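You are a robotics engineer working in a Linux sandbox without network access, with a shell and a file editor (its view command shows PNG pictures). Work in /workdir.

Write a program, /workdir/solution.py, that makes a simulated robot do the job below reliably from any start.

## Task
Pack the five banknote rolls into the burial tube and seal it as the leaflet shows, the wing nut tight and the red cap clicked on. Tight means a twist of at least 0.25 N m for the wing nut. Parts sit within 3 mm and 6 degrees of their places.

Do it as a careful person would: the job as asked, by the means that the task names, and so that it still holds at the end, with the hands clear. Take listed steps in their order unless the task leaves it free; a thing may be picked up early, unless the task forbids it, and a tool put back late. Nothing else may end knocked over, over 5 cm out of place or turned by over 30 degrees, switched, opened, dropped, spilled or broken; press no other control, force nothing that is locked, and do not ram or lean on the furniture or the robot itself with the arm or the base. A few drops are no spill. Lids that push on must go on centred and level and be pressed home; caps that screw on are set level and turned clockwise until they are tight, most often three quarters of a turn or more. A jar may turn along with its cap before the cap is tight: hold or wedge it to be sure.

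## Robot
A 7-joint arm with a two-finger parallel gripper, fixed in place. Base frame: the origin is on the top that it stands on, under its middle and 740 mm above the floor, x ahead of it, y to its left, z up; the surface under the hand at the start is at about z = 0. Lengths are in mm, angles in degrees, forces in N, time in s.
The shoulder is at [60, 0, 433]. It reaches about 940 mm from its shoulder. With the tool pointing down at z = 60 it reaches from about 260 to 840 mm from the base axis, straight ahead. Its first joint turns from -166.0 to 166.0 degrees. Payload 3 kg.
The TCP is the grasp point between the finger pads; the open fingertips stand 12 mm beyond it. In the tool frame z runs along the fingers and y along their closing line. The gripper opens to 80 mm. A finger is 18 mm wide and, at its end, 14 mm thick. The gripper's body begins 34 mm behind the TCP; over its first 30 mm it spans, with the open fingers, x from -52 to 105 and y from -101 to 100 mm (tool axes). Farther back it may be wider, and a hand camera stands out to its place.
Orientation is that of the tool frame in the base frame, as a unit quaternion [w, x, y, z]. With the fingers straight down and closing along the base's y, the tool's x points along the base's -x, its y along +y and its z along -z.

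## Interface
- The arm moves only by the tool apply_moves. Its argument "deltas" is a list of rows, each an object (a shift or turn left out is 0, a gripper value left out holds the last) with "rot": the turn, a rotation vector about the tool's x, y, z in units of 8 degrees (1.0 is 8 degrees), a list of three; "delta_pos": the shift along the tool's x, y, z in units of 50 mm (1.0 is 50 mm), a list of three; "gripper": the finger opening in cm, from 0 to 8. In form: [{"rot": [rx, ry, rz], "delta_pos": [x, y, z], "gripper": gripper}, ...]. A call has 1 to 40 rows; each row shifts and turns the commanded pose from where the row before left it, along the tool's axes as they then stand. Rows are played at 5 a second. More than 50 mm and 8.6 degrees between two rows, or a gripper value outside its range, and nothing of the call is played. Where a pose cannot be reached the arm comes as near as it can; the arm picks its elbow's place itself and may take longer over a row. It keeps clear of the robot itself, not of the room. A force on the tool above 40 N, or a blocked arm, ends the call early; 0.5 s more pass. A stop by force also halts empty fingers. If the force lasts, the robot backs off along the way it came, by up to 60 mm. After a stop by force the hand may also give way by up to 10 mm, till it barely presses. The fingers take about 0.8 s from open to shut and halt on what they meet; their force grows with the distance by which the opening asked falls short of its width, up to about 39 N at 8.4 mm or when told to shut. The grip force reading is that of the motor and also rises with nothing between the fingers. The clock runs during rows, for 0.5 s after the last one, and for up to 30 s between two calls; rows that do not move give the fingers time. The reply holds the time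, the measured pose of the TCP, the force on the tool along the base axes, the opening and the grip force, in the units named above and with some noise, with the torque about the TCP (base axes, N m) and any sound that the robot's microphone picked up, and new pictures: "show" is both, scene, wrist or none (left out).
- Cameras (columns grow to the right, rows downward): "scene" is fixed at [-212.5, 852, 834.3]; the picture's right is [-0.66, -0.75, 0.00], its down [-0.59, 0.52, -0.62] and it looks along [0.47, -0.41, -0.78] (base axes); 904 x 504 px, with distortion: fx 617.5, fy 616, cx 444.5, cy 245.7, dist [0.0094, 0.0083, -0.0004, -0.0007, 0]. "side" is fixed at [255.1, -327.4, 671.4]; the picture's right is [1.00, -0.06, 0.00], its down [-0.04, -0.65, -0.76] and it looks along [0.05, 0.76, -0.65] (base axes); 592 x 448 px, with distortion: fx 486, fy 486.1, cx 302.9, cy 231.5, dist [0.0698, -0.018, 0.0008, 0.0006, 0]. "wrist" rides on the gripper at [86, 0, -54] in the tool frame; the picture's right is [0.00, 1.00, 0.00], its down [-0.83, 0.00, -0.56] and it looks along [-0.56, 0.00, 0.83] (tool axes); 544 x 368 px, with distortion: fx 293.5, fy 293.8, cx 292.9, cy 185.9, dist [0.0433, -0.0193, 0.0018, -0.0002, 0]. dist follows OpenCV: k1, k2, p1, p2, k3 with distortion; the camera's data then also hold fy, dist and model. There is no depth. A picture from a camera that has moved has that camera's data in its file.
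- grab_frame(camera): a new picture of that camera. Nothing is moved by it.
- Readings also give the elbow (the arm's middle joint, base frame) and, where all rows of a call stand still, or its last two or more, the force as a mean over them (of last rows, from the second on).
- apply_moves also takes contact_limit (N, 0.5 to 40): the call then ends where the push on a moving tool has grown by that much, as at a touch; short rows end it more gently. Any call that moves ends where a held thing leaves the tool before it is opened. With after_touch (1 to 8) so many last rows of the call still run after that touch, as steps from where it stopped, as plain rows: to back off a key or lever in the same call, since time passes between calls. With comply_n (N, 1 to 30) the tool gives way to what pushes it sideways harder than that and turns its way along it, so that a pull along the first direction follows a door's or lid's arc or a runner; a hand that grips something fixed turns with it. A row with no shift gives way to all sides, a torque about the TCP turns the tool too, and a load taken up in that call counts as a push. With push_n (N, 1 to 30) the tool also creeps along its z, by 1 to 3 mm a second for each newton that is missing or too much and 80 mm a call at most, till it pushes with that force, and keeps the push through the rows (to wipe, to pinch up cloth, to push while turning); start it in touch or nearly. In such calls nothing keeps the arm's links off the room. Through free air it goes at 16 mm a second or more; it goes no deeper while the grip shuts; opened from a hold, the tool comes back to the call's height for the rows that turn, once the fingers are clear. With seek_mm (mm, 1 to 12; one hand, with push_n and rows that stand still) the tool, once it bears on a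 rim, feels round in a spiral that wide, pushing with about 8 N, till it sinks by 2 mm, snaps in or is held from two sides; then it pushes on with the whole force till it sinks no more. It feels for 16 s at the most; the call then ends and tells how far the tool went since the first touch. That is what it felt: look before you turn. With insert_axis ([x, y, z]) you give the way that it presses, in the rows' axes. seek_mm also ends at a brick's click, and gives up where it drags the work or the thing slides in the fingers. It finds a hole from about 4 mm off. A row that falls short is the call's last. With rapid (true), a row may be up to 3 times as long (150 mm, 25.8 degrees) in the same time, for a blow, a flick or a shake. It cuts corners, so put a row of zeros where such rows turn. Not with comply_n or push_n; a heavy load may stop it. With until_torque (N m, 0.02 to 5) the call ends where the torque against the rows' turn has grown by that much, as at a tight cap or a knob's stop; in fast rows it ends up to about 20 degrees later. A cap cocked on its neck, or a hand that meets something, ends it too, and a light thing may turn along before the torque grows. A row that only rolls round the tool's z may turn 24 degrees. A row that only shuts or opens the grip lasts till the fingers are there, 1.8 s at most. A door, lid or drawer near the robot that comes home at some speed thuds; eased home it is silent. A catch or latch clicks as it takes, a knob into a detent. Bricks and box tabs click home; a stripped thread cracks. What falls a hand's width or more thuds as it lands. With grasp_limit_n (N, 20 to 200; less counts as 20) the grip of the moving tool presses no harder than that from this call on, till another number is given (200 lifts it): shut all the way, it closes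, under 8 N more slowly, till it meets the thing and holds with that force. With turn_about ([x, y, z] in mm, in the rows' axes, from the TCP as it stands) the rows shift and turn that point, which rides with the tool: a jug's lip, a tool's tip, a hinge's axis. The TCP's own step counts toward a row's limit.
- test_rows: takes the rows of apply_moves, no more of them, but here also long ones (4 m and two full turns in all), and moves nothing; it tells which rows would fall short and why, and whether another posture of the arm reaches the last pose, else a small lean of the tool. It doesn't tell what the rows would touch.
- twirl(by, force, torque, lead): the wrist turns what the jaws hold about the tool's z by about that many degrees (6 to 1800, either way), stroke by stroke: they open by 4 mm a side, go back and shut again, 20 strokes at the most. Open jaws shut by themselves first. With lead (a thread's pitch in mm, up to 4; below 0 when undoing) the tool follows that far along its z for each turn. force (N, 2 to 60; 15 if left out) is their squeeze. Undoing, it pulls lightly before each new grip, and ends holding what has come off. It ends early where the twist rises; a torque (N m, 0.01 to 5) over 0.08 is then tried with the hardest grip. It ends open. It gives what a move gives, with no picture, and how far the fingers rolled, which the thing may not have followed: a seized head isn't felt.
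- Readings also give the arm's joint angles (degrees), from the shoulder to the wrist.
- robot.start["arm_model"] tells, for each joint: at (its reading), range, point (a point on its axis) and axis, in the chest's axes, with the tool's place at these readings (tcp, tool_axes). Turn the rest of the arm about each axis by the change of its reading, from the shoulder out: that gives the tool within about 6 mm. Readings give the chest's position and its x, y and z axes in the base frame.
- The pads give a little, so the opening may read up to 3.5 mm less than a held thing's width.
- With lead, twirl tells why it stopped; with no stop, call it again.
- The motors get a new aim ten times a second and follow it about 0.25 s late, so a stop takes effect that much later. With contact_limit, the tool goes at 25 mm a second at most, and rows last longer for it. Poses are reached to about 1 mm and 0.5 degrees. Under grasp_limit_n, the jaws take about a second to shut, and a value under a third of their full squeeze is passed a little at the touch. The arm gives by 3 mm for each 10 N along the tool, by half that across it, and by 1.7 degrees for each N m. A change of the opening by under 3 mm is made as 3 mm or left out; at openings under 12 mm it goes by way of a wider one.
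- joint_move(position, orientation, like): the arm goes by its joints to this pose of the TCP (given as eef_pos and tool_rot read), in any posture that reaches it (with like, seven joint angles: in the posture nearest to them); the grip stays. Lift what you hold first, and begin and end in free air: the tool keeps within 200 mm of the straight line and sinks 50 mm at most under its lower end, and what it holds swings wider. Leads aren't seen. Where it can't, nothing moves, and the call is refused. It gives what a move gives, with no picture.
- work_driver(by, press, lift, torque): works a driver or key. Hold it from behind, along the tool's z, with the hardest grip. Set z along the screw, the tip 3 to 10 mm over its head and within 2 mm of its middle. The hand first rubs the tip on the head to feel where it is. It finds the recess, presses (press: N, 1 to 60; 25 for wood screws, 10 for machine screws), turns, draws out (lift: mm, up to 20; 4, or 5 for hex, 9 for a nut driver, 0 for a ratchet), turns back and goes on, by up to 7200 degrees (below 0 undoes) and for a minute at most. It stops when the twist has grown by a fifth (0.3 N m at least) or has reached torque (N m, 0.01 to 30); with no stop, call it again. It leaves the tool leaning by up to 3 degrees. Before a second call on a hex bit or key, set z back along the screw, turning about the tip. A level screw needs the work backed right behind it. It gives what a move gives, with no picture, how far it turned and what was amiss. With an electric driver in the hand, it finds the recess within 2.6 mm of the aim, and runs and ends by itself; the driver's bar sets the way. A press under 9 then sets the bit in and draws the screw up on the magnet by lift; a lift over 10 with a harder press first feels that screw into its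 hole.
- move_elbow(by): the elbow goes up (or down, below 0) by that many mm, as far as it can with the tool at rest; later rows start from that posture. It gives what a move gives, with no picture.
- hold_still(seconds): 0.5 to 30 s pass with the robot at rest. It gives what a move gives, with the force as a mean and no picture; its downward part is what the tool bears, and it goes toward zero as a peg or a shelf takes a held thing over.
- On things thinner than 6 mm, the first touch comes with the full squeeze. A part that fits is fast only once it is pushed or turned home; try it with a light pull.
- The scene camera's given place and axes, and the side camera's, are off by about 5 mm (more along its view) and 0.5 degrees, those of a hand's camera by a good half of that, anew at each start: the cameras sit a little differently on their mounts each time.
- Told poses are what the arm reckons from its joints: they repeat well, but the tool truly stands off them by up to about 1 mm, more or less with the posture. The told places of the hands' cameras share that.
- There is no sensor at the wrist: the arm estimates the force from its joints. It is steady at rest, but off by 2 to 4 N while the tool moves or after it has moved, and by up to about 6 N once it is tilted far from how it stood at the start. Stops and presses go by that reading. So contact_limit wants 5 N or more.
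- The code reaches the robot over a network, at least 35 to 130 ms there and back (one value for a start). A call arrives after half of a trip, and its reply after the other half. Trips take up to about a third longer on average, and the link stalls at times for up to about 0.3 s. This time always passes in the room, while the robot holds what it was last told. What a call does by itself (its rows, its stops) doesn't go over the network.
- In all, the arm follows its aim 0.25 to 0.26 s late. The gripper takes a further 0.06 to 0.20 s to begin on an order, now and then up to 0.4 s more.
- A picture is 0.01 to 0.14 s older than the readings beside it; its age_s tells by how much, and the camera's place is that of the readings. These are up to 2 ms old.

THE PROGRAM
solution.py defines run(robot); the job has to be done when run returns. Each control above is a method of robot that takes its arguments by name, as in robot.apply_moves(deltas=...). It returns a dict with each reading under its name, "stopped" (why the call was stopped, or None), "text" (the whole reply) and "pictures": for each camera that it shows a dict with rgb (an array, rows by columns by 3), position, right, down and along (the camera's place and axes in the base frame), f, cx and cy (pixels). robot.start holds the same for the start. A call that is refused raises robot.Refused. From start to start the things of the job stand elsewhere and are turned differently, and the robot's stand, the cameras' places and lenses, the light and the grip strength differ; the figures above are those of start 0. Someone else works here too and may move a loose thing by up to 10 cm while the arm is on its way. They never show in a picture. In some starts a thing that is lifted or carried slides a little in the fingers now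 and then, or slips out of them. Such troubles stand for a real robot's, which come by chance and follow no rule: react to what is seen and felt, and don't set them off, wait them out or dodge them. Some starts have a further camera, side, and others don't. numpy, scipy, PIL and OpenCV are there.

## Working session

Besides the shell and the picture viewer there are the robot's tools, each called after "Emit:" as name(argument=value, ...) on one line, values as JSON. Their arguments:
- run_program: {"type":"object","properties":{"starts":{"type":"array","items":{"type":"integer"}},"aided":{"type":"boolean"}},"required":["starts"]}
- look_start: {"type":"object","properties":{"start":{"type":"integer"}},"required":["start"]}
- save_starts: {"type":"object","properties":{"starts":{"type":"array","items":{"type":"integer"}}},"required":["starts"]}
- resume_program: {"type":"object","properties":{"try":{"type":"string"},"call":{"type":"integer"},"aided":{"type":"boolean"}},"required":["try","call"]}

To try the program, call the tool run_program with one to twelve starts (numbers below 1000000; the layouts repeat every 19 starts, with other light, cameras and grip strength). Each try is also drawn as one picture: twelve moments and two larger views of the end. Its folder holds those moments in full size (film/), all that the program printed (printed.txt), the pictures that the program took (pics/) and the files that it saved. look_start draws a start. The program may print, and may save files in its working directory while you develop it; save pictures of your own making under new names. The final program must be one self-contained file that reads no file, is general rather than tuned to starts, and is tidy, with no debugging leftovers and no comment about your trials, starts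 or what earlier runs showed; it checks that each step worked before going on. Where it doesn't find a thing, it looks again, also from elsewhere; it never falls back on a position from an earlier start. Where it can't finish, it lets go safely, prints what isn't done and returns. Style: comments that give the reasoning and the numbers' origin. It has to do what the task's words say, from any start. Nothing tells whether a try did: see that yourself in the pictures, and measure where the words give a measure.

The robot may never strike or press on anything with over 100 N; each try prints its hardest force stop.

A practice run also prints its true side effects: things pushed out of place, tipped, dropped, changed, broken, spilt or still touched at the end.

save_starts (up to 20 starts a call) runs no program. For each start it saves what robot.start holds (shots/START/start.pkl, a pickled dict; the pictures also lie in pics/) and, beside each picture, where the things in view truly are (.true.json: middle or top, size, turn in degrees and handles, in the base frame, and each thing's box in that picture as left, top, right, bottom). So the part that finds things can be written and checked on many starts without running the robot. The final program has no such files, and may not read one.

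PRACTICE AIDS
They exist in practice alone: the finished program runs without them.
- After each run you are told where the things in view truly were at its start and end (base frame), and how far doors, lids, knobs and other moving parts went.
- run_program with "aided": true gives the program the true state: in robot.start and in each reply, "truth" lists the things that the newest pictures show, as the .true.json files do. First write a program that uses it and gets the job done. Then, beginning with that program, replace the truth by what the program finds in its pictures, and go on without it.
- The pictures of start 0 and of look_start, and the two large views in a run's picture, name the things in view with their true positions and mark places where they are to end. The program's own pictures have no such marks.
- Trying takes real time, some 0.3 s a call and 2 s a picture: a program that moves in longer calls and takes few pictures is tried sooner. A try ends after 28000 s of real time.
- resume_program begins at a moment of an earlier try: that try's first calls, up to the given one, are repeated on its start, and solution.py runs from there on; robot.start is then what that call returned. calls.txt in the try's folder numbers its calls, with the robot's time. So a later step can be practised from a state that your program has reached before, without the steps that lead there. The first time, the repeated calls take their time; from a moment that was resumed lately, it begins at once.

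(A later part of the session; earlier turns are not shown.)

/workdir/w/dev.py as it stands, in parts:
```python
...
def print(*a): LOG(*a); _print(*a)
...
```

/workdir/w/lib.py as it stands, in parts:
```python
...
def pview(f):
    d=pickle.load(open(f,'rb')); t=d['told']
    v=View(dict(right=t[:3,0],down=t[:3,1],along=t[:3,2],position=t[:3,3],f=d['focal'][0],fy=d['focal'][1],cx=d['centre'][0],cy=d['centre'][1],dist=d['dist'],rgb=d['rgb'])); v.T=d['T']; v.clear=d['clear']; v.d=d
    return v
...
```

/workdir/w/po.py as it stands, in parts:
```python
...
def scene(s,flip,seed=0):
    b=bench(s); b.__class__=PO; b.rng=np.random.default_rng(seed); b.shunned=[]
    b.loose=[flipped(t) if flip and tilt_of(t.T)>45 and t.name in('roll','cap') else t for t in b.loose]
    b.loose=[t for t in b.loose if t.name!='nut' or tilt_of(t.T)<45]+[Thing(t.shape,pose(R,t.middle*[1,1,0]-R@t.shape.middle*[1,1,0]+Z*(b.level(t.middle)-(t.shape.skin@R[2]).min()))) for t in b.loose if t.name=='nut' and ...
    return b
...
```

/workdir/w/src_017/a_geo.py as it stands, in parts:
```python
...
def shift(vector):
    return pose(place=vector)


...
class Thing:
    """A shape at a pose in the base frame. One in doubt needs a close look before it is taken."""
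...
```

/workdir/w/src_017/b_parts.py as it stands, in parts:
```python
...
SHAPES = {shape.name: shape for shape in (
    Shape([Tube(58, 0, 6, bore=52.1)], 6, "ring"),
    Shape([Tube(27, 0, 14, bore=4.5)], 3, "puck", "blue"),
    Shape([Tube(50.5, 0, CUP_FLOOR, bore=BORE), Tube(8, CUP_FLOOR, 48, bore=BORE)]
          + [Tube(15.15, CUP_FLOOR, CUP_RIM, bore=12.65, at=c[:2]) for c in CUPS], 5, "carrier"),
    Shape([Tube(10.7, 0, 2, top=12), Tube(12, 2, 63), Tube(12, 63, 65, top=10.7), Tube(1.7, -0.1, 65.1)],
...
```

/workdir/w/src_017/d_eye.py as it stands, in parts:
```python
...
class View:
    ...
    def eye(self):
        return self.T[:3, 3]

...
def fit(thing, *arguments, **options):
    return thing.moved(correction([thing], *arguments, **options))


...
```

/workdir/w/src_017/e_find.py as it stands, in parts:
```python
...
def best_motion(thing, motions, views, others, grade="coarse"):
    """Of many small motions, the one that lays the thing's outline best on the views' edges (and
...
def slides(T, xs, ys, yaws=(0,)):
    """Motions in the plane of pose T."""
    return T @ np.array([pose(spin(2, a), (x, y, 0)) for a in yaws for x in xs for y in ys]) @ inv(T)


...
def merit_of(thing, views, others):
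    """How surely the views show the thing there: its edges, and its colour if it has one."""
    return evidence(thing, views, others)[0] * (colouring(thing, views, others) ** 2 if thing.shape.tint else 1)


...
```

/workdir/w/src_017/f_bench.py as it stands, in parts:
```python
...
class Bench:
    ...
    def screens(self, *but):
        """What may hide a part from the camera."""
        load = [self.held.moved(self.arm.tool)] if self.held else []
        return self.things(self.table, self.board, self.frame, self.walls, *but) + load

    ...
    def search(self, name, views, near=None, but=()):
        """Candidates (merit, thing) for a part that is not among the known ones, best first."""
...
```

```bash
cd /workdir; c(){ cut -c1-${1:-190}; }; echo 49; awk '/== nut/{n++} n>=2' runs/018_start49/log.txt | c | head -26; echo 54; awk '/== ring/{n++} n>=1' runs/018_start54/log.txt | c | head -22; echo 41; awk '/== washer/{n++} n>=1' runs/018_start41/log.txt | c | head -32; python3 -c "
import cv2,numpy as np,glob
F=sorted(glob.glob('runs/018_start39/v0*'))[:9]+sorted(glob.glob('runs/018_start39/v04[9]*')+glob.glob('runs/018_start39/v051*'))+[glob.glob(f'runs/018_start46/v{n}_ends*')[0] for n in (371,374,376,450)]
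I=[cv2.imread(f) for f in F]
cv2.imwrite('w/m.png',np.vstack([np.hstack(I[k:k+5]) for k in (0,5,10)]))"
```

```text
49
== nut at call 354
#357 760s examined cap d[ 2.2 -0.3 -0. ] r[ -0.6   1.4 179. ] E[ 0.3 -0.7  0.4] t90/90 merit=0.5
#357 760s ends cap d[0. 0. 0.] r[0. 0. 0.] E[ 0.3 -0.7  0.4] t90/90 clear=0.0
#360 764s examined cap d[-0.3 -1.3 -0. ] r[ 1.5  0.7 -1. ] E[-2.2 -1.7  0.4] t90/90 merit=0.46
#360 764s ends cap d[0. 0. 0.] r[0. 0. 0.] E[-2.2 -1.7  0.4] t90/90 clear=0.0
#362 767s examined cap d[-0.3 -1.2 -0. ] r[ 6.2  2.8 -1.2] E[-2.1 -1.6  0.4] t90/90 merit=0.48
#362 767s ends cap d[0. 0. 0.] r[0. 0. 0.] E[-2.1 -1.6  0.4] t90/90 clear=0.0
#375 789s examined cap d[0. 0. 0.] r[0. 0. 0.] E[ 0.5 -0.7  0.4] t90/90 merit=0.54
#375 789s ends cap d[0. 0. 0.] r[0. 0. 0.] E[ 0.5 -0.7  0.4] t90/90 clear=0.0
#378 794s examined cap d[0. 0. 0.] r[0. 0. 0.] E[ 0.4 -0.4  0.4] t90/90 merit=0.59
#378 794s ends cap d[0. 0. 0.] r[0. 0. 0.] E[ 0.4 -0.4  0.4] t90/90 clear=0.03
#380 796s examined cap d[0. 0. 0.] r[0. 0. 0.] E[ 0.4 -0.4  0.4] t90/90 merit=0.61
#380 796s ends cap d[0. 0. 0.] r[0. 0. 0.] E[ 0.4 -0.4  0.4] t90/90 clear=0.07
#380 796s plan cap p[ 160.  -353.8  147.4] w79.6 g0.1 F[ 0.5 -1.3  1.8] take=26.35 leave=25.93 lean=62 w=15.0
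#382 805s relocated cap d[-1.8 -0.4 -0. ] r[-0. -0. -0.] E[-1.4 -0.8  0.4] t90/90 merit=0.52 sights=1.0
#384 807s relocated cap d[0.2 0.1 0. ] r[ 0. -0.  0.] E[-1.1 -0.7  0.4] t90/90 merit=0.5 sights=1.0
#387 811s gripped p[ 180.6 -339.8   24.8] w14.4 g20.5 F[-0.6 -1.9 -0.1] off[ 0.7  0.4 -0.4] 
#390 819s in hand cap d[0.5 0.2 2. ] r[0.6 5.2 0. ] E[ 0.4 -0.3  3.2] t5/180 merit=0.59
#390 819s stack None d[ 0.7  0.3 -0.2] r[-0.   0.2 -0.1] 
#392 822s in hand cap d[-0.6 -0.4  0.3] r[ 0.2  4.2 -0. ] E[-0.5 -0.6  3. ] t5/175 merit=0.62
#392 822s stack None d[ 0.2  0.1 -0.5] r[-0. -0. -0.] 
   #394 STOP apply_moves: stopped in row 3: the force on the tool changed by as much as was asked; the commanded pose now lies on the row's line, as far along as the tool got
#394 824s lowered p[357.6  -2.1 213.8] w14.4 g19.9 F[-0.4  0.9  2.5] off[ 0.4 -0.3 12.6] lift=0.0
#395 842s felt p[359.7  -3.8 213.2] w14.4 g20.1 F[ 2.4  2.6 10.3] off[ 2.5 -2.  12. ] 
   #396 STOP apply_moves: stopped in row 3: the force on the tool changed by as much as was asked; the commanded pose now lies on the row's line, as far along as the tool got
#396 843s lowered p[359.4  -4.  213.2] w14.4 g20.6 F[ 0.3 -0.2  2.5] off[-0.3 -0.2 12. ] lift=0.0
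54
== ring at call 33
#33 83s plan puck p[341.4   4.  240. ] w80.0 g0.0 F[ 0.8 -1.3 -1.6] take=84.74 leave=58.9 lean=38 w=54.0
Trouble with the puck: the hand did not arrive (None).
#48 98s examined puck d[-0.1  0.  -0. ] r[ 0.  -0.   0.3] E[ 0.1 -0.3  0. ] t0/0 merit=0.54
#53 108s examined puck d[-0.3  0.  -0. ] r[-0. -0. -0.] E[-0.1 -0.4  0. ] t0/0 merit=0.55
#53 108s plan puck p[245.  120.  159.2] w80.0 g0.1 F[ 0.6 -0.5 -0.8] take=96.07 leave=60.22 lean=38 w=54.0
#57 118s relocated puck d[0.3 0.1 0. ] r[-0. -0.  0.] E[ 0.2 -0.2  0. ] t0/0 merit=0.53 sights=1.0
#59 120s relocated puck d[0. 0. 0.] r[-0.  0.  0.] E[-13.8  75.8   0. ] t0/0 merit=0.0 sights=1.0
Trouble with the puck: the puck is not where it was.
#63 125s examined puck d[ 13.7 -75.7   0. ] r[ 0. -0. -0.] E[-0.1  0.   0. ] t0/0 merit=0.55
#66 132s examined puck d[ 13.8 -75.7   0. ] r[-0.  0. -0.] E[-0.  0.  0.] t0/0 merit=0.6
#66 132s restage p[ 232.1 -159.6  158.4] w80.0 g0.2 F[0.4 0.7 1.4] place=[ 348.2 -360.4    7.8] take=96.23 leave=28.27 lean=-10 w=54.0
#70 166s relocated puck d[-0.2  0.3  0. ] r[-0. -0. -0.] E[-0.2  0.3  0. ] t0/0 merit=0.53 sights=1.0
#72 168s relocated puck d[-0.2  0.1  0. ] r[ 0.  0. -0.] E[-0.4  0.4  0. ] t0/0 merit=0.53 sights=1.0
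#75 173s gripped p[230.9 -54.9  23.7] w52.9 g37.2 F[ 1.1 -0.1  0. ] off[0.4 0.1 0.3] 
#84 187s in hand puck d[ 0.5 -1.  -0.1] r[-0.  -0.1  0. ] E[ 0.2 -0.5  0.3] t0/0 merit=0.55
   #86 STOP apply_moves: stopped in row 11: the force on the tool changed by as much as was asked; the commanded pose now lies on the row's line, as far along as the tool got
#86 192s lowered p[ 349.1 -361.    23.8] w52.9 g38.3 F[ 1.8 -0.2  0.9] off[ 0.5 -0.6  0.4] lift=0.0
#88 194s plan puck p[ 348.  -360.7  150.6] w61.9 g0.1 F[ 0.4  1.  -1.3] take=15.34 leave=41.92 lean=43 w=54.0
#91 207s relocated puck d[ 0.4 -0.2  0. ] r[ 0.  0. -0.] E[ 0.7 -0.7 -0.2] t0/0 merit=0.52 sights=1.0
#93 209s relocated puck d[0.1 0.1 0. ] r[ 0.  0. -0.] E[ 0.8 -0.6 -0.2] t0/0 merit=0.49 sights=1.0
#96 214s gripped p[ 351.9 -364.1   24. ] w52.9 g38.1 F[ 0.7  1.  -0.1] off[-0.1  0.3 -0.8] 
41
== washer at call 271
#273 565s examined nut d[3.  6.5 0.4] r[-34.1 -13.7 -16.5] E[3.2 6.9 1.3] t90/126 merit=0.32
#276 574s examined nut d[ 0.1 -0.2  0.8] r[-1.   1.5  0.4] E[0.3 0.2 1.6] t125/126 merit=0.31
#278 582s examined nut d[ 6.4 12.5  3. ] r[-36.2  21.7 -10.9] E[ 6.6 12.9  3.9] t90/126 merit=0.26
#291 632s examined nut d[0. 0. 0.] r[0. 0. 0.] E[3.1 7.3 1.3] t90/126 merit=0.34
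#294 639s examined nut d[0. 0. 0.] r[0. 0. 0.] E[0.4 0.5 0.2] t126/126 merit=0.28
#296 648s examined nut d[0. 0. 0.] r[0. 0. 0.] E[ 1.1 -0.1  0.1] t123/126 merit=0.34
#296 648s plan nut p[ 168.  -337.1  147.2] w80.1 g0.0 F[ 1.9 -0.4 -1.1] take=27.86 leave=28.77 lean=-83 w=48.97
#299 665s relocated nut d[-0.1 -0.4 -2.6] r[ 0.2 -0.8 -0.5] E[ 0.9 -0.5 -2.5] t123/126 merit=0.36 sights=1.0
#301 667s relocated nut d[-0.  -0.   0.7] r[ 0.1 -1.5  0.3] E[ 0.9 -0.5 -1.9] t123/126 merit=0.43 sights=1.0
Trouble with the nut: there is no room to take the nut.
#305 672s examined nut d[11.5 17.5  3.1] r[-33.9   0.9 -41. ] E[12.4 17.   1.3] t90/126 merit=0.32
#307 680s examined nut d[-0.1  0.   1. ] r[ 1.6  3.  -0.8] E[ 0.8 -0.5 -0.9] t125/126 merit=0.35
#309 693s examined nut d[-1.1  1.   3. ] r[ 2.7  0.5 -2.5] E[-0.2  0.4  1.2] t126/126 merit=0.34
#309 693s plan nut p[ 168.  -337.5  147.4] w80.1 g0.0 F[ 1.2  0.4 -1.3] take=31.62 leave=26.58 lean=-78 w=49.0
#312 710s relocated nut d[ 0.7 -0.5 -2.3] r[-2.5  0.8  2.2] E[ 0.6 -0.1 -1.2] t124/126 merit=0.41 sights=1.0
#314 711s relocated nut d[-0.1 -0.1  1.3] r[ 0.8 -0.1 -0.5] E[ 0.5 -0.2  0.2] t124/126 merit=0.47 sights=1.0
#317 716s gripped p[ 199.5 -336.6   16.2] w48.6 g22.5 F[ 1.1 -1.   0.8] off[ 0.  -0.2 -0.2] 
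#323 726s in hand nut d[ 0.2 -0.4 -1.4] r[-1.5 -0.6  1.8] E[ 1.2 -0.5 -0.1] t2/2 merit=0.47
#323 726s stack None d[-1.1  0.8  0.5] r[-0.  0. -0.] 
#325 728s in hand nut d[ 0.1 -0.1 -0. ] r[0.2 0.3 0.4] E[ 0.8 -0.9 -0.2] t0/0 merit=0.48
#325 728s stack None d[ 0.4 -1.2 -0.1] r[-0.2  0.  -0. ] 
   #327 STOP apply_moves: stopped in row 13: the force on the tool changed by as much as was asked; the commanded pose now lies on the row's line, as far along as the tool got
#327 733s lowered p[355.1  41.3 185.8] w48.6 g22.6 F[ 4.7 -2.8 -0.8] off[-0.   0.1  0.5] lift=0.0
#330 736s stack None d[-1.1  0.5  0.7] r[-0.  0. -0.] 
#330 736s placed nut d[ 0.2 -0.5  0.6] r[ 0.   0.5 -0.3] E[ 0.8 -0.8  0.3] t0/0 merit=0.42 sights=0.93 free=0.06 dz=14.31 tilt=7.87
== nut at call 330
#332 740s stack None d[-0.4  0.2  0.8] r[ 0.  -0.1 -0.1] 
#332 740s nut nut d[ 0.4 -0.3  7.4] r[-0.1 -0.  43.6] E[ 0.5 -0.5  0.4] t0/0 merit=0.44
   #396 STOP apply_moves: stopped in row 18: the torque grew by the amount asked; the commanded pose is now the measured one
#402 916s pulled p[347.6  49.8 178.7] w18.0 g23.0 F[-1.  -1.8 -1.1] twists=[0.29, 0.4, 0.1, 0.13, 0.31, 0.25]
   #403 STOP apply_moves: stopped in row 2: the torque grew by the amount asked; the commanded pose is now the measured one
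```

View /workdir/w/m.png

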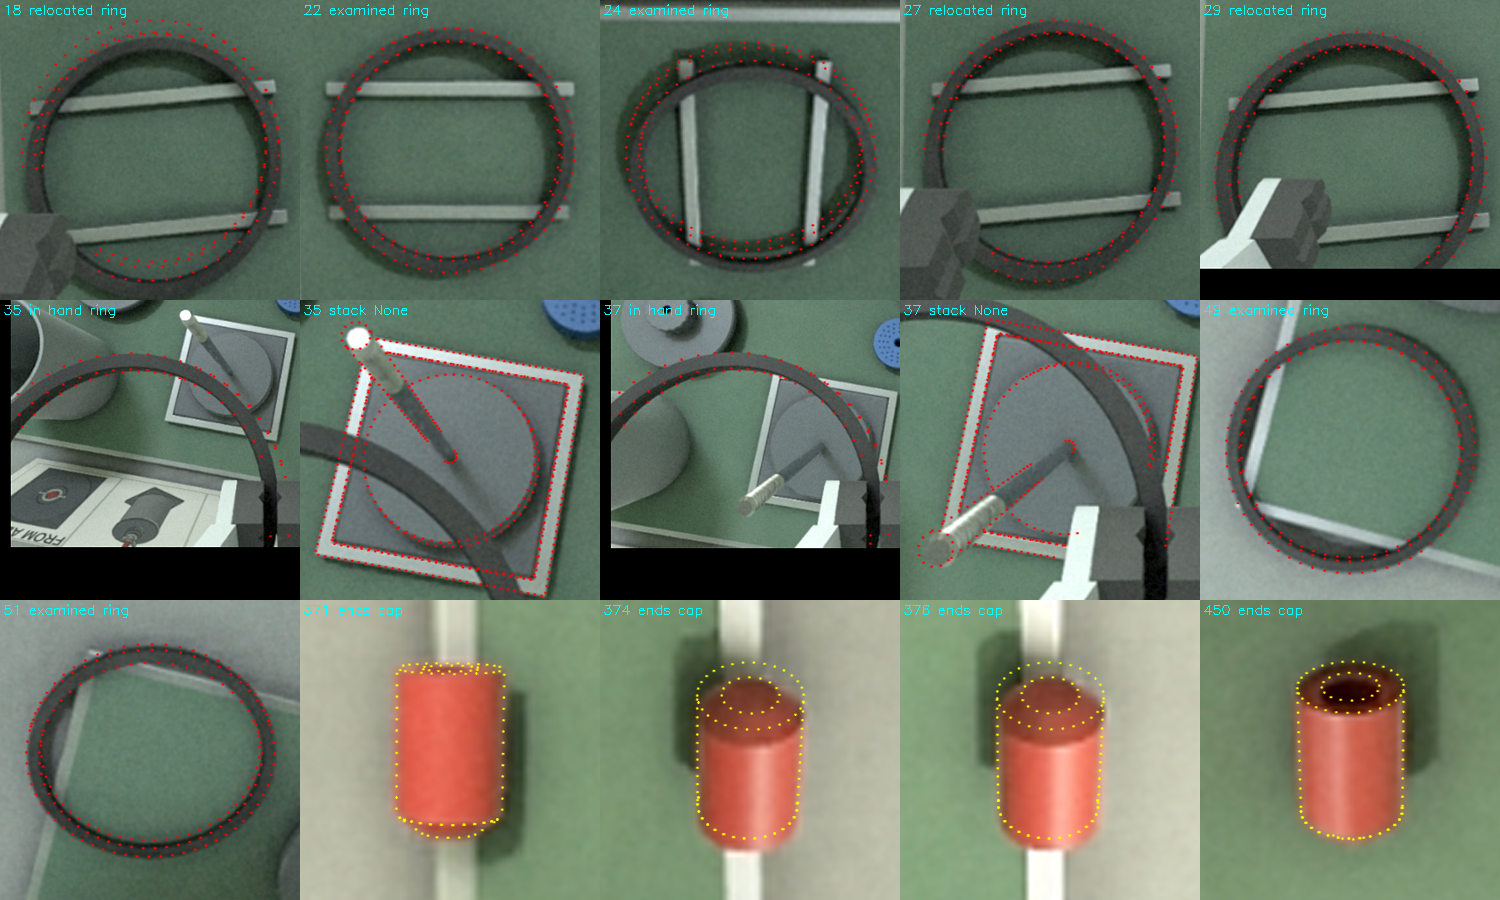

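```bash
cd /workdir; export OMP_NUM_THREADS=1 OPENBLAS_NUM_THREADS=1; cat > w/t29.py <<'E'
exec(open('/workdir/w/po.py').read().split("if __name__=='__main__':\n    for a")[0])
b=scene(1,0); b.loose=[t for t in b.loose if t.name!='ring']
for n in (18,22,24,27,29,49,51,55,57):
    v=pview(glob.glob(f'runs/018_start39/p{n:03d}_*')[0]); f=Thing(SHAPES['ring'],v.d['found']); c=[352,-197,17] if n<40 else [-102,-405,11]
    t=Thing(f.shape,shift(np.array(c)-Z*3)); o=b.screens()
    st=np.arange(-10,10.1,1.); M=slides(np.eye(4),st,st)
    r=[]
    for g in('coarse','fine'):
        m,x=best_motion(t,M,[v],o,g); x=fit(x,[v],o,[2,2,0,0,0,0],(2,1.5)); r.append((round(m,2),(x.middle-c).round(1),round(merit_of(x,[v],o),2)))
    print(n,round(merit_of(f,[v],o),2),f.middle-c,'true',round(merit_of(fit(t,[v],o,[1,1,0,0,0,0],(2,1.5)),[v],o),2),r, [(round(m,2),(x.middle-c).round(1)) for m,x in b.search('ring',[v],np.array(c,float))[:2]])
E
python3 w/t29.py; sed -n 1,94p src/d_eye.py | grep -n "fields\|slopes" ; sed -n 62,94p src/d_eye.py
```

```text
18 0.15 [ 0.74 -5.83  0.  ] true 0.15 [(np.float64(0.38), array([5.6, 0.3, 0. ]), np.float64(0.41)), (np.float64(0.37), array([5.6, 0.3, 0. ]), np.float64(0.41))] [(np.float64(0.41), array([5.6, 0.3, 0. ])), (np.float64(0.1), array([  0.8, -31.8,   0. ]))]
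22 0.38 [5.5 1.1 0. ] true 0.16 [(np.float64(0.41), array([5.5, 1.1, 0. ]), np.float64(0.38)), (np.float64(0.41), array([5.5, 1.1, 0. ]), np.float64(0.38))] [(np.float64(0.38), array([5.5, 1.1, 0. ])), (np.float64(0.12), array([37.5,  2.3,  0. ]))]
24 0.21 [5.47 1.06 0.  ] true 0.19 [(np.float64(0.42), array([-2.4,  6.4,  0. ]), np.float64(0.34)), (np.float64(0.36), array([-2.4,  6.1,  0. ]), np.float64(0.34))] [(np.float64(0.34), array([-2.5,  6.2,  0. ])), (np.float64(0.14), array([ -0.6, -29.8,   0. ]))]
27 0.38 [5.25 0.53 0.  ] true 0.16 [(np.float64(0.37), array([5.2, 0.5, 0. ]), np.float64(0.38)), (np.float64(0.36), array([5.2, 0.7, 0. ]), np.float64(0.38))] [(np.float64(0.38), array([5.2, 0.6, 0. ])), (np.float64(0.1), array([  1.1, -31.3,   0. ]))]
29 0.34 [5.52 0.84 0.  ] true 0.16 [(np.float64(0.31), array([6.1, 1.2, 0. ]), np.float64(0.37)), (np.float64(0.29), array([6.1, 1.2, 0. ]), np.float64(0.37))] [(np.float64(0.37), array([6. , 1.2, 0. ])), (np.float64(0.08), array([-14.3, -14. ,   0. ]))]
49 0.51 [-6.48 -3.17  0.  ] true 0.27 [(np.float64(0.58), array([-6.5, -3.2,  0. ]), np.float64(0.51)), (np.float64(0.56), array([-6.5, -3.2,  0. ]), np.float64(0.51))] [(np.float64(0.51), array([-6.5, -3.2,  0. ]))]
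51 0.48 [ 1.55 -6.44  0.  ] true 0.3 [(np.float64(0.61), array([ 2.5, -6.5,  0. ]), np.float64(0.52)), (np.float64(0.54), array([ 2.5, -6.6,  0. ]), np.float64(0.52))] [(np.float64(0.52), array([ 2.5, -6.5,  0. ]))]
55 0.49 [ 0.31 -6.77  0.  ] true 0.29 [(np.float64(0.59), array([ 0.3, -6.8,  0. ]), np.float64(0.49)), (np.float64(0.56), array([ 0.3, -6.8,  0. ]), np.float64(0.49))] [(np.float64(0.49), array([ 0.3, -6.8,  0. ]))]
57 0.48 [5.46 0.6  0.  ] true 0.32 [(np.float64(0.61), array([5.9, 1.3, 0. ]), np.float64(0.53)), (np.float64(0.56), array([5.9, 1.3, 0. ]), np.float64(0.53))] [(np.float64(0.53), array([5.9, 1.3, 0. ]))]
74:    def slopes(self):
88:        strength = np.abs(self.slopes).astype(np.float32)
89:        level = self.slopes / (np.maximum(cv2.dilate(strength, np.ones((3, 3))), strength) + 3)
93:    def fields(self):
            if len(points):
                hull = cv2.convexHull(self.pixels(points).clip(-3000, 3000).round().astype(np.int32))
                cv2.fillConvexPoly(mask, hull, 0)
                cv2.polylines(mask, [hull], True, 0, 2 * margin)
        return mask

    @cached_property
    def smooth(self):
        """The picture with its grain eased, scaled so that steps count alike in light and shade."""
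        return blur(self.rgb, 0.7) / np.sqrt(blur(self.rgb.mean(2), 12) + 10)[..., None]

    @cached_property
    def slopes(self):
        """Each pixel's edge as a complex number: its strength, in units of the grain, and twice the
        angle of its normal, so that light-on-dark and dark-on-light are the same."""
        g = cv2.Sobel(self.smooth, -1, 1, 0) + 1j * cv2.Sobel(self.smooth, -1, 0, 1)
        doubled = (g * g).sum(2)
        strength = np.sqrt(np.abs(doubled)) + 1e-6
        return doubled / strength / max(np.median(strength), 0.5)

    @cached_property
    def grain(self):
        return max(np.median(norm(self.smooth[:, 1:] - self.smooth[:, :-1], axis=2)), 0.1)

    def field(self, sigma):
        """The edges levelled to 0..1 against their neighbourhood and spread by sigma pixels."""
        strength = np.abs(self.slopes).astype(np.float32)
        level = self.slopes / (np.maximum(cv2.dilate(strength, np.ones((3, 3))), strength) + 3)
        return blur(np.dstack([level.real, level.imag]).astype(np.float32), sigma) * max(1, 0.9 * sigma)

    @cached_property
    def fields(self):
        return {"fine": self.field(0.4), "coarse": self.field(1.6)}
```

```bash
cd /workdir && wc -l src/* && cat src/a_geo.py src/b_parts.py
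```

```text
   292 src/a_geo.py
    59 src/b_parts.py
   291 src/c_arm.py
   210 src/d_eye.py
   241 src/e_find.py
   218 src/f_bench.py
   194 src/g_plan.py
   180 src/h_hand.py
   346 src/i_job.py
  2031 total
"""Pack five banknote rolls into the burial tube and seal it, in the leaflet's order:
seal ring, drying puck, roll carrier, rolls, pipe, lid, washer, wing nut, red cap.

Every part is a small solid model. The models are fitted to the edges in the hand camera's
pictures, and the same models keep the hand and the arm clear of things. Sizes of parts and of
the hand were measured in close pictures. Units: mm, degrees, N; poses are 4 x 4 matrices.
"""
import itertools
import re
from functools import cached_property, lru_cache, partial

import cv2
import numpy as np
from scipy.spatial import ConvexHull
from scipy.spatial.transform import Rotation

X, Y, Z = np.eye(3)
inv, norm = np.linalg.inv, np.linalg.norm


class Trouble(Exception):
    """A step did not work as planned; it may be tried again after a new look."""


# ---------------------------------------------------------------------------------------------
# Poses

def pose(rotation=np.eye(3), place=(0, 0, 0)):
    T = np.eye(4)
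    T[:3, :3], T[:3, 3] = rotation, place
    return T


def shift(vector):
    return pose(place=vector)


def turn(vector):
    """The pose of a rotation vector in degrees."""
    return pose(Rotation.from_rotvec(vector, degrees=True).as_matrix())


def spin(axis, angle):
    """Rotation matrices about a coordinate axis (0, 1 or 2), for any array of angles."""
    c, s = np.cos(np.radians(angle)), np.sin(np.radians(angle))
    i, j = (axis + 1) % 3, (axis + 2) % 3
    R = np.zeros(np.shape(angle) + (3, 3))
    R[..., axis, axis], R[..., i, i], R[..., j, j], R[..., j, i], R[..., i, j] = 1, c, c, s, -s
    return R


def put(T, points):
    """Points carried by a pose, or by each of an array of poses."""
    points = np.asarray(points, float)
    if T.ndim == 2:
        return points @ T[:3, :3].T + T[:3, 3]
    return points @ np.swapaxes(T[..., :3, :3], -1, -2) + T[..., None, :3, 3]


def unit(v):
    return v / (norm(v, axis=-1, keepdims=True) + 1e-9)


def wrap(angle, period=360):
    return (angle + period / 2) % period - period / 2


def heading_of(v):
    return np.degrees(np.arctan2(v[1], v[0]))


def tilt_of(T):
    return np.degrees(np.arccos(np.clip(T[2, 2], -1, 1)))


def twist(A, B):
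    """The rotation vector from pose A to pose B, in A's axes."""
    return Rotation.from_matrix(A[:3, :3].T @ B[:3, :3]).as_rotvec(degrees=True)


def swing(a, b):
    """The shortest turn that takes direction a to direction b."""
    axis = np.cross(a, b)
    return turn(unit(axis) * np.degrees(np.arctan2(norm(axis), np.dot(a, b))))


def about(point, T):
    """The motion T made about a point instead of the origin."""
    return shift(point) @ T @ shift(-np.asarray(point))


def raised(T, height):
    return shift(Z * height) @ T


def between(A, B, stride, sweep):
    """Poses after A up to B, no more than stride mm and sweep degrees apart."""
    way, bend = B[:3, 3] - A[:3, 3], twist(A, B)
    count = max(1, int(np.ceil(max(norm(way) / stride, norm(bend) / sweep) - 1e-6)))
    return [shift(way * k / count) @ A @ turn(bend * k / count) for k in range(1, count + 1)]


def stance(heading, lean=0.0):
    """A tool pose with the fingers down. The hand camera looks toward the heading; with lean
    above 0 the hand leans that way, which lifts the camera's side."""
    return pose(spin(2, heading) @ spin(1, lean) @ np.diag([-1.0, 1.0, -1.0]))


# ---------------------------------------------------------------------------------------------
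# Solids

def line_points(a, b, pitch):
    """Points along a line, short of its ends, with their tangents."""
    a, b = np.asarray(a, float), np.asarray(b, float)
    count = max(1, int(norm(b - a) / pitch))
    return a + np.outer((np.arange(count) + 0.5) / count, b - a), np.tile(unit(b - a), (count, 1))


class Tube:
    """A rod, ring or cone along z: radius below (and on top), from z0 to z1, with a bore."""

    def __init__(self, radius, z0, z1, bore=0.0, top=None, at=(0.0, 0.0)):
        self.radius, self.z0, self.z1, self.bore, self.at = radius, z0, z1, bore, np.array(at)
        self.slope = 0.0 if top is None else (top - radius) / (z1 - z0)

    def radius_at(self, z):
        return self.radius + self.slope * (z - self.z0)

    def distance(self, P):
        rho, z = np.hypot(P[..., 0] - self.at[0], P[..., 1] - self.at[1]), P[..., 2]
        side = rho - (self.radius_at(np.clip(z, self.z0, self.z1)) if self.slope else self.radius)
        if self.bore:
            side = np.maximum(side, self.bore - rho)
        end = np.maximum(self.z0 - z, z - self.z1)
        return np.where((side > 0) & (end > 0), np.hypot(side, end), np.maximum(side, end))

    def blocks(self, P, D, grow):
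        """Whether the lines from P to P + D pass through the solid, grown by so much."""
        p, d = P[:, :2] - self.at, D[:, :2]
        a, b = (d * d).sum(1) + 1e-9, (p * d).sum(1)
        radius = min(self.radius, self.radius_at(self.z1)) + grow
        half = np.sqrt(np.maximum(b * b - a * ((p * p).sum(1) - radius ** 2), 0))
        ends = (np.array([[self.z0 - grow], [self.z1 + grow]]) - P[:, 2]) / (D[:, 2] + 1e-9)
        first = np.maximum(np.maximum((-b - half) / a, ends.min(0)), 0)
        last = np.minimum(np.minimum((-b + half) / a, ends.max(0)), 1)
        widest = np.maximum(norm(p + d * first[:, None], axis=1), norm(p + d * last[:, None], axis=1))
        return (first < last) & (widest > (self.bore and self.bore - grow))

    def creases(self, pitch):
        for z in (self.z0, self.z1):
            for r in filter(None, (self.radius_at(z), self.bore)):
                a = np.linspace(0, 2 * np.pi, max(12, int(2 * np.pi * r / pitch)), endpoint=False)
                out = np.c_[np.cos(a), np.sin(a), 0 * a]
                yield np.r_[self.at, z] + r * out, np.cross(Z, out)

    def limbs(self, eye, pitch):
        """The two lines where the round side turns away from the eye."""
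        off = eye[:2] - self.at
        cosine = self.radius_at(eye[2]) / (norm(off) + 1e-9)
        if abs(cosine) < 1:
            for a in np.arctan2(off[1], off[0]) + np.arccos(cosine) * np.array([1, -1]):
                out = np.array([np.cos(a), np.sin(a)])
                ends = [np.r_[self.at + out * self.radius_at(z), z] for z in (self.z0, self.z1)]
                yield line_points(*ends, pitch)


class Block:
    """The convex solid round some corners. Its distance errs on the near side."""

    def __init__(self, corners):
        self.corners = np.array(corners, float)
        self.planes = np.unique(ConvexHull(self.corners).equations.round(4) + 0.0, axis=0)

    def distance(self, P):
        flat = self.planes[:, :3] @ P.reshape(-1, 3).T + self.planes[:, 3:]
        return flat.max(0).reshape(P.shape[:-1])

    def blocks(self, P, D, grow):
        outside, rate = self.planes[:, :3] @ P.T + self.planes[:, 3:] - grow, self.planes[:, :3] @ D.T + 1e-9
        meets = -outside / rate
        return np.where(rate < 0, meets, 0).max(0, initial=0) < np.where(rate > 0, meets, 1).min(0, initial=1)

    def creases(self, pitch):
        on = np.abs(self.corners @ self.planes[:, :3].T + self.planes[:, 3]) < 0.1
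        for i, j in itertools.combinations(range(len(on)), 2):
            if (on[i] & on[j]).sum() >= 2:
                yield line_points(self.corners[i], self.corners[j], pitch)

    def limbs(self, eye, pitch):
        return ()


def box(xs, ys, zs):
    return Block(list(itertools.product(xs, ys, zs)))


def prism(outline, ys):
    """An outline of (x, z) points drawn out along y."""
    return Block([(x, y, z) for x, z in outline for y in ys])


def rectangle(half_x, half_y, z, x=0.0, y=0.0):
    corners = [(x + i * half_x, y + j * half_y, z) for i, j in ((1, 1), (-1, 1), (-1, -1), (1, -1))]
    return list(zip(corners, corners[1:] + corners[:1]))


def joined(pieces):
    return tuple(np.concatenate(column) for column in zip(*pieces))


class Shape:
    """Solids that move as one. pitch is the spacing of their edge points, tint their colour;
    lines, if given, are the only edges that pictures are searched for."""

    def __init__(self, solids, pitch=50.0, name=None, tint=None, lines=None):
        self.solids, self.pitch, self.name, self.tint = solids, pitch, name, tint
        self.skin, tangents = joined(piece for s in solids for piece in s.creases(pitch))
        self.drawn = lines is not None
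        self.edges = (joined(line_points(a, b, pitch) for a, b in lines) if self.drawn
                      else (self.skin, tangents))
        extent = np.concatenate([self.skin] + [s.corners for s in solids if isinstance(s, Block)])
        self.low, self.high = extent.min(0), extent.max(0)
        self.middle = (self.low + self.high) / 2
        self.radius = norm(extent - self.middle, axis=1).max()

    def distance(self, P):
        return np.min([s.distance(P) for s in self.solids], axis=0)

    def blocks(self, P, eye, grow=-0.15):
        return np.any([s.blocks(P, eye - P, grow) for s in self.solids], axis=0)

    def outline(self, eye):
        """The edge points and tangents that an eye (in the shape's frame) can see."""
        if self.drawn:
            return self.edges
        P, T = joined([self.edges] + [p for s in self.solids for p in s.limbs(eye, self.pitch)])
        keep = ~self.blocks(P, eye) & (norm(np.cross(unit(eye - P), T), axis=1) > 0.3)
        return P[keep], T[keep]


class Thing:
    """A shape at a pose in the base frame. One in doubt needs a close look before it is taken."""

    def __init__(self, shape, T, doubt=False):
        self.shape, self.T, self.name, self.doubt = shape, T, shape.name, doubt

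    def moved(self, motion):
        return Thing(self.shape, motion @ self.T)

    @property
    def middle(self):
        return put(self.T, self.shape.middle)

    @cached_property
    def skin(self):
        return put(self.T, self.shape.skin)

    @cached_property
    def bounds(self):
        corners = put(self.T, list(itertools.product(*zip(self.shape.low, self.shape.high))))
        return corners.min(0), corners.max(0)


def gap(points, things, radii=0.0, far=40.0):
    """For each set of points (the last axis but one), the least distance to any of the things.
    Gaps wider than far are of no interest."""
    least = np.full(points.shape[:-1], far) + radii
    flat, out = points.reshape(-1, 3), least.reshape(-1)
    slack = far + np.max(radii)
    low, high = flat.min(0) - slack, flat.max(0) + slack
    for thing in things:
        shape = thing.shape
        if (thing.bounds[0] > high).any() or (thing.bounds[1] < low).any():
            continue
        local = thing.T[:3, :3].T @ flat.T - (thing.T[:3, 3] @ thing.T[:3, :3])[:, None]
        near = np.flatnonzero(((local > shape.low[:, None] - slack)
                               & (local < shape.high[:, None] + slack)).all(0))
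        if len(near):
            out[near] = np.minimum(out[near], shape.distance(local[:, near].T))
    return (least - radii).min(-1)


def hidden(points, eye, things, grow=-0.15):
    """Which points lie behind any of the things, as seen from the eye."""
    out, rays = np.zeros(len(points), bool), unit(points - eye)
    for thing in things:
        near = np.flatnonzero(norm(np.cross(rays, thing.middle - eye), axis=1) < thing.shape.radius + grow + 1)
        if len(near):
            back = inv(thing.T)
            out[near] |= thing.shape.blocks(put(back, points[near]), put(back, eye), grow)
    return out

# ---------------------------------------------------------------------------------------------
# The kit. A part's origin is the middle of its underside, with z up as in the leaflet.

BORE = 4.3                                  # all that goes on the 8 mm rod has this hole
CUPS = [put(turn(Z * 72 * k), X * 35.1) for k in range(5)]
CUP_FLOOR, CUP_RIM = 4.0, 21.5
WING = [(8.2, 1.3), (22.4, 8.2), (24.7, 18.0), (20.1, 21.3), (8.2, 11.5)]

SHAPES = {shape.name: shape for shape in (
    Shape([Tube(58, 0, 6, bore=52.1)], 6, "ring"),
    Shape([Tube(27, 0, 14, bore=4.5)], 3, "puck", "blue"),
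    Shape([Tube(50.5, 0, CUP_FLOOR, bore=BORE), Tube(8, CUP_FLOOR, 48, bore=BORE)]
          + [Tube(15.15, CUP_FLOOR, CUP_RIM, bore=12.65, at=c[:2]) for c in CUPS], 5, "carrier"),
    Shape([Tube(10.7, 0, 2, top=12), Tube(12, 2, 63), Tube(12, 63, 65, top=10.7), Tube(1.7, -0.1, 65.1)],
          2.5, "roll", "orange"),
    Shape([Tube(55.2, 0, 110, bore=52.1)], 6, "pipe"),
    Shape([Tube(51.5, 0, 10, bore=BORE), Tube(57.8, 10, 16, bore=BORE), Tube(20.5, 16, 31.5, bore=BORE)], 4, "lid"),
    Shape([Tube(15, 0, 9, bore=4.4)], 2, "washer"),
    Shape([Tube(9.3, 0, 12, bore=4.2), Tube(9.3, 12, 13, bore=4.2, top=8.1), prism(WING, (-1.8, 1.8)),
           prism([(-x, z) for x, z in WING], (-1.8, 1.8))], 1.8, "nut"),
    Shape([Tube(7.4, 0, 20.5, bore=4), Tube(7.4, 20.5, 23, top=4)], 1.5, "cap", "red"))}

SMALL = ("washer", "nut", "cap")

# The foot: a square plate, the spigot that ring and pipe go round, and the rod.
PLATE, SPIGOT, ROD_TIP = 10.0, 24.0, 186.0
FOOT = Shape([box((-60, 60), (-60, 60), (0, PLATE)), Tube(51.5, PLATE, SPIGOT, top=49.3),
              Tube(4, SPIGOT, ROD_TIP)], 5)

# Where each part's underside comes to rest, above the foot's: the heights of the parts under it.
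# The nut slides down to where its thread takes, and is then screwed down onto the washer.
SEATS = {"ring": PLATE, "puck": SPIGOT, "carrier": SPIGOT + 14, "pipe": PLATE + 6, "lid": 116.0,
         "washer": 147.5, "nut": 164.0, "cap": 177.4}
NUT_DOWN, THREAD_PITCH = 156.5, 1.25        # an M8 thread

# The board's frame: the origin is on the table under its middle, x points to the leaflet, y along
# the board. Fixed on it are the foot's frame, two rails for the ring and five roll holders.
BOARD_TOP, RAIL_TOP, BOARD_HALF = 8.0, 14.0, np.array([150.0, 350.0])
FOOT_PLACE = np.array([30.0, 0.0, BOARD_TOP])
RAILS = [box((12, 128), (y - 3, y + 3), (BOARD_TOP, RAIL_TOP)) for y in (130, 190)]
HOLDERS = [Tube(17, BOARD_TOP, 16, bore=12.8, at=(x, 295)) for x in range(-110, 111, 55)]
BOARD = Shape([box((-150, 150), (-350, 350), (0, BOARD_TOP))], 10,
              lines=rectangle(144, 344, BOARD_TOP) + rectangle(68.6, 68.6, 16, 30)
              + rectangle(60.8, 60.8, 16, 30))
FRAME = Shape([box((-38.6, 98.6), (-68.6, 68.6), (BOARD_TOP, 16))], 4,
              lines=rectangle(68.6, 68.6, 16, 30) + rectangle(60.8, 60.8, 16, 30))
FITTINGS = Shape(RAILS + HOLDERS, 6)

# The leaflet leans back at 60 degrees on a prop; the origin is under its lower edge.
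CARD = [(0, -210, 5), (0, 210, 5), (148, 210, 266), (148, -210, 266)]
LEAFLET = Shape([prism([(-3, 0), (195, 0), (153, 266), (148, 266)], (-210, 210))], 10,
                lines=list(zip(CARD, CARD[1:] + CARD[:1])))
LEAFLET_PLACE = np.array([169.5, 0.0, 0.0])

# The table, and the two walls of the corner it stands in (the board's frame).
TABLE = Shape([box((-1500, 1500), (-1500, 1500), (-300, 0))], 500)
WALLS = Shape([box((365, 900), (-1500, 1500), (0, 1500)), box((-1500, 900), (620, 1200), (0, 1500))], 500)
```

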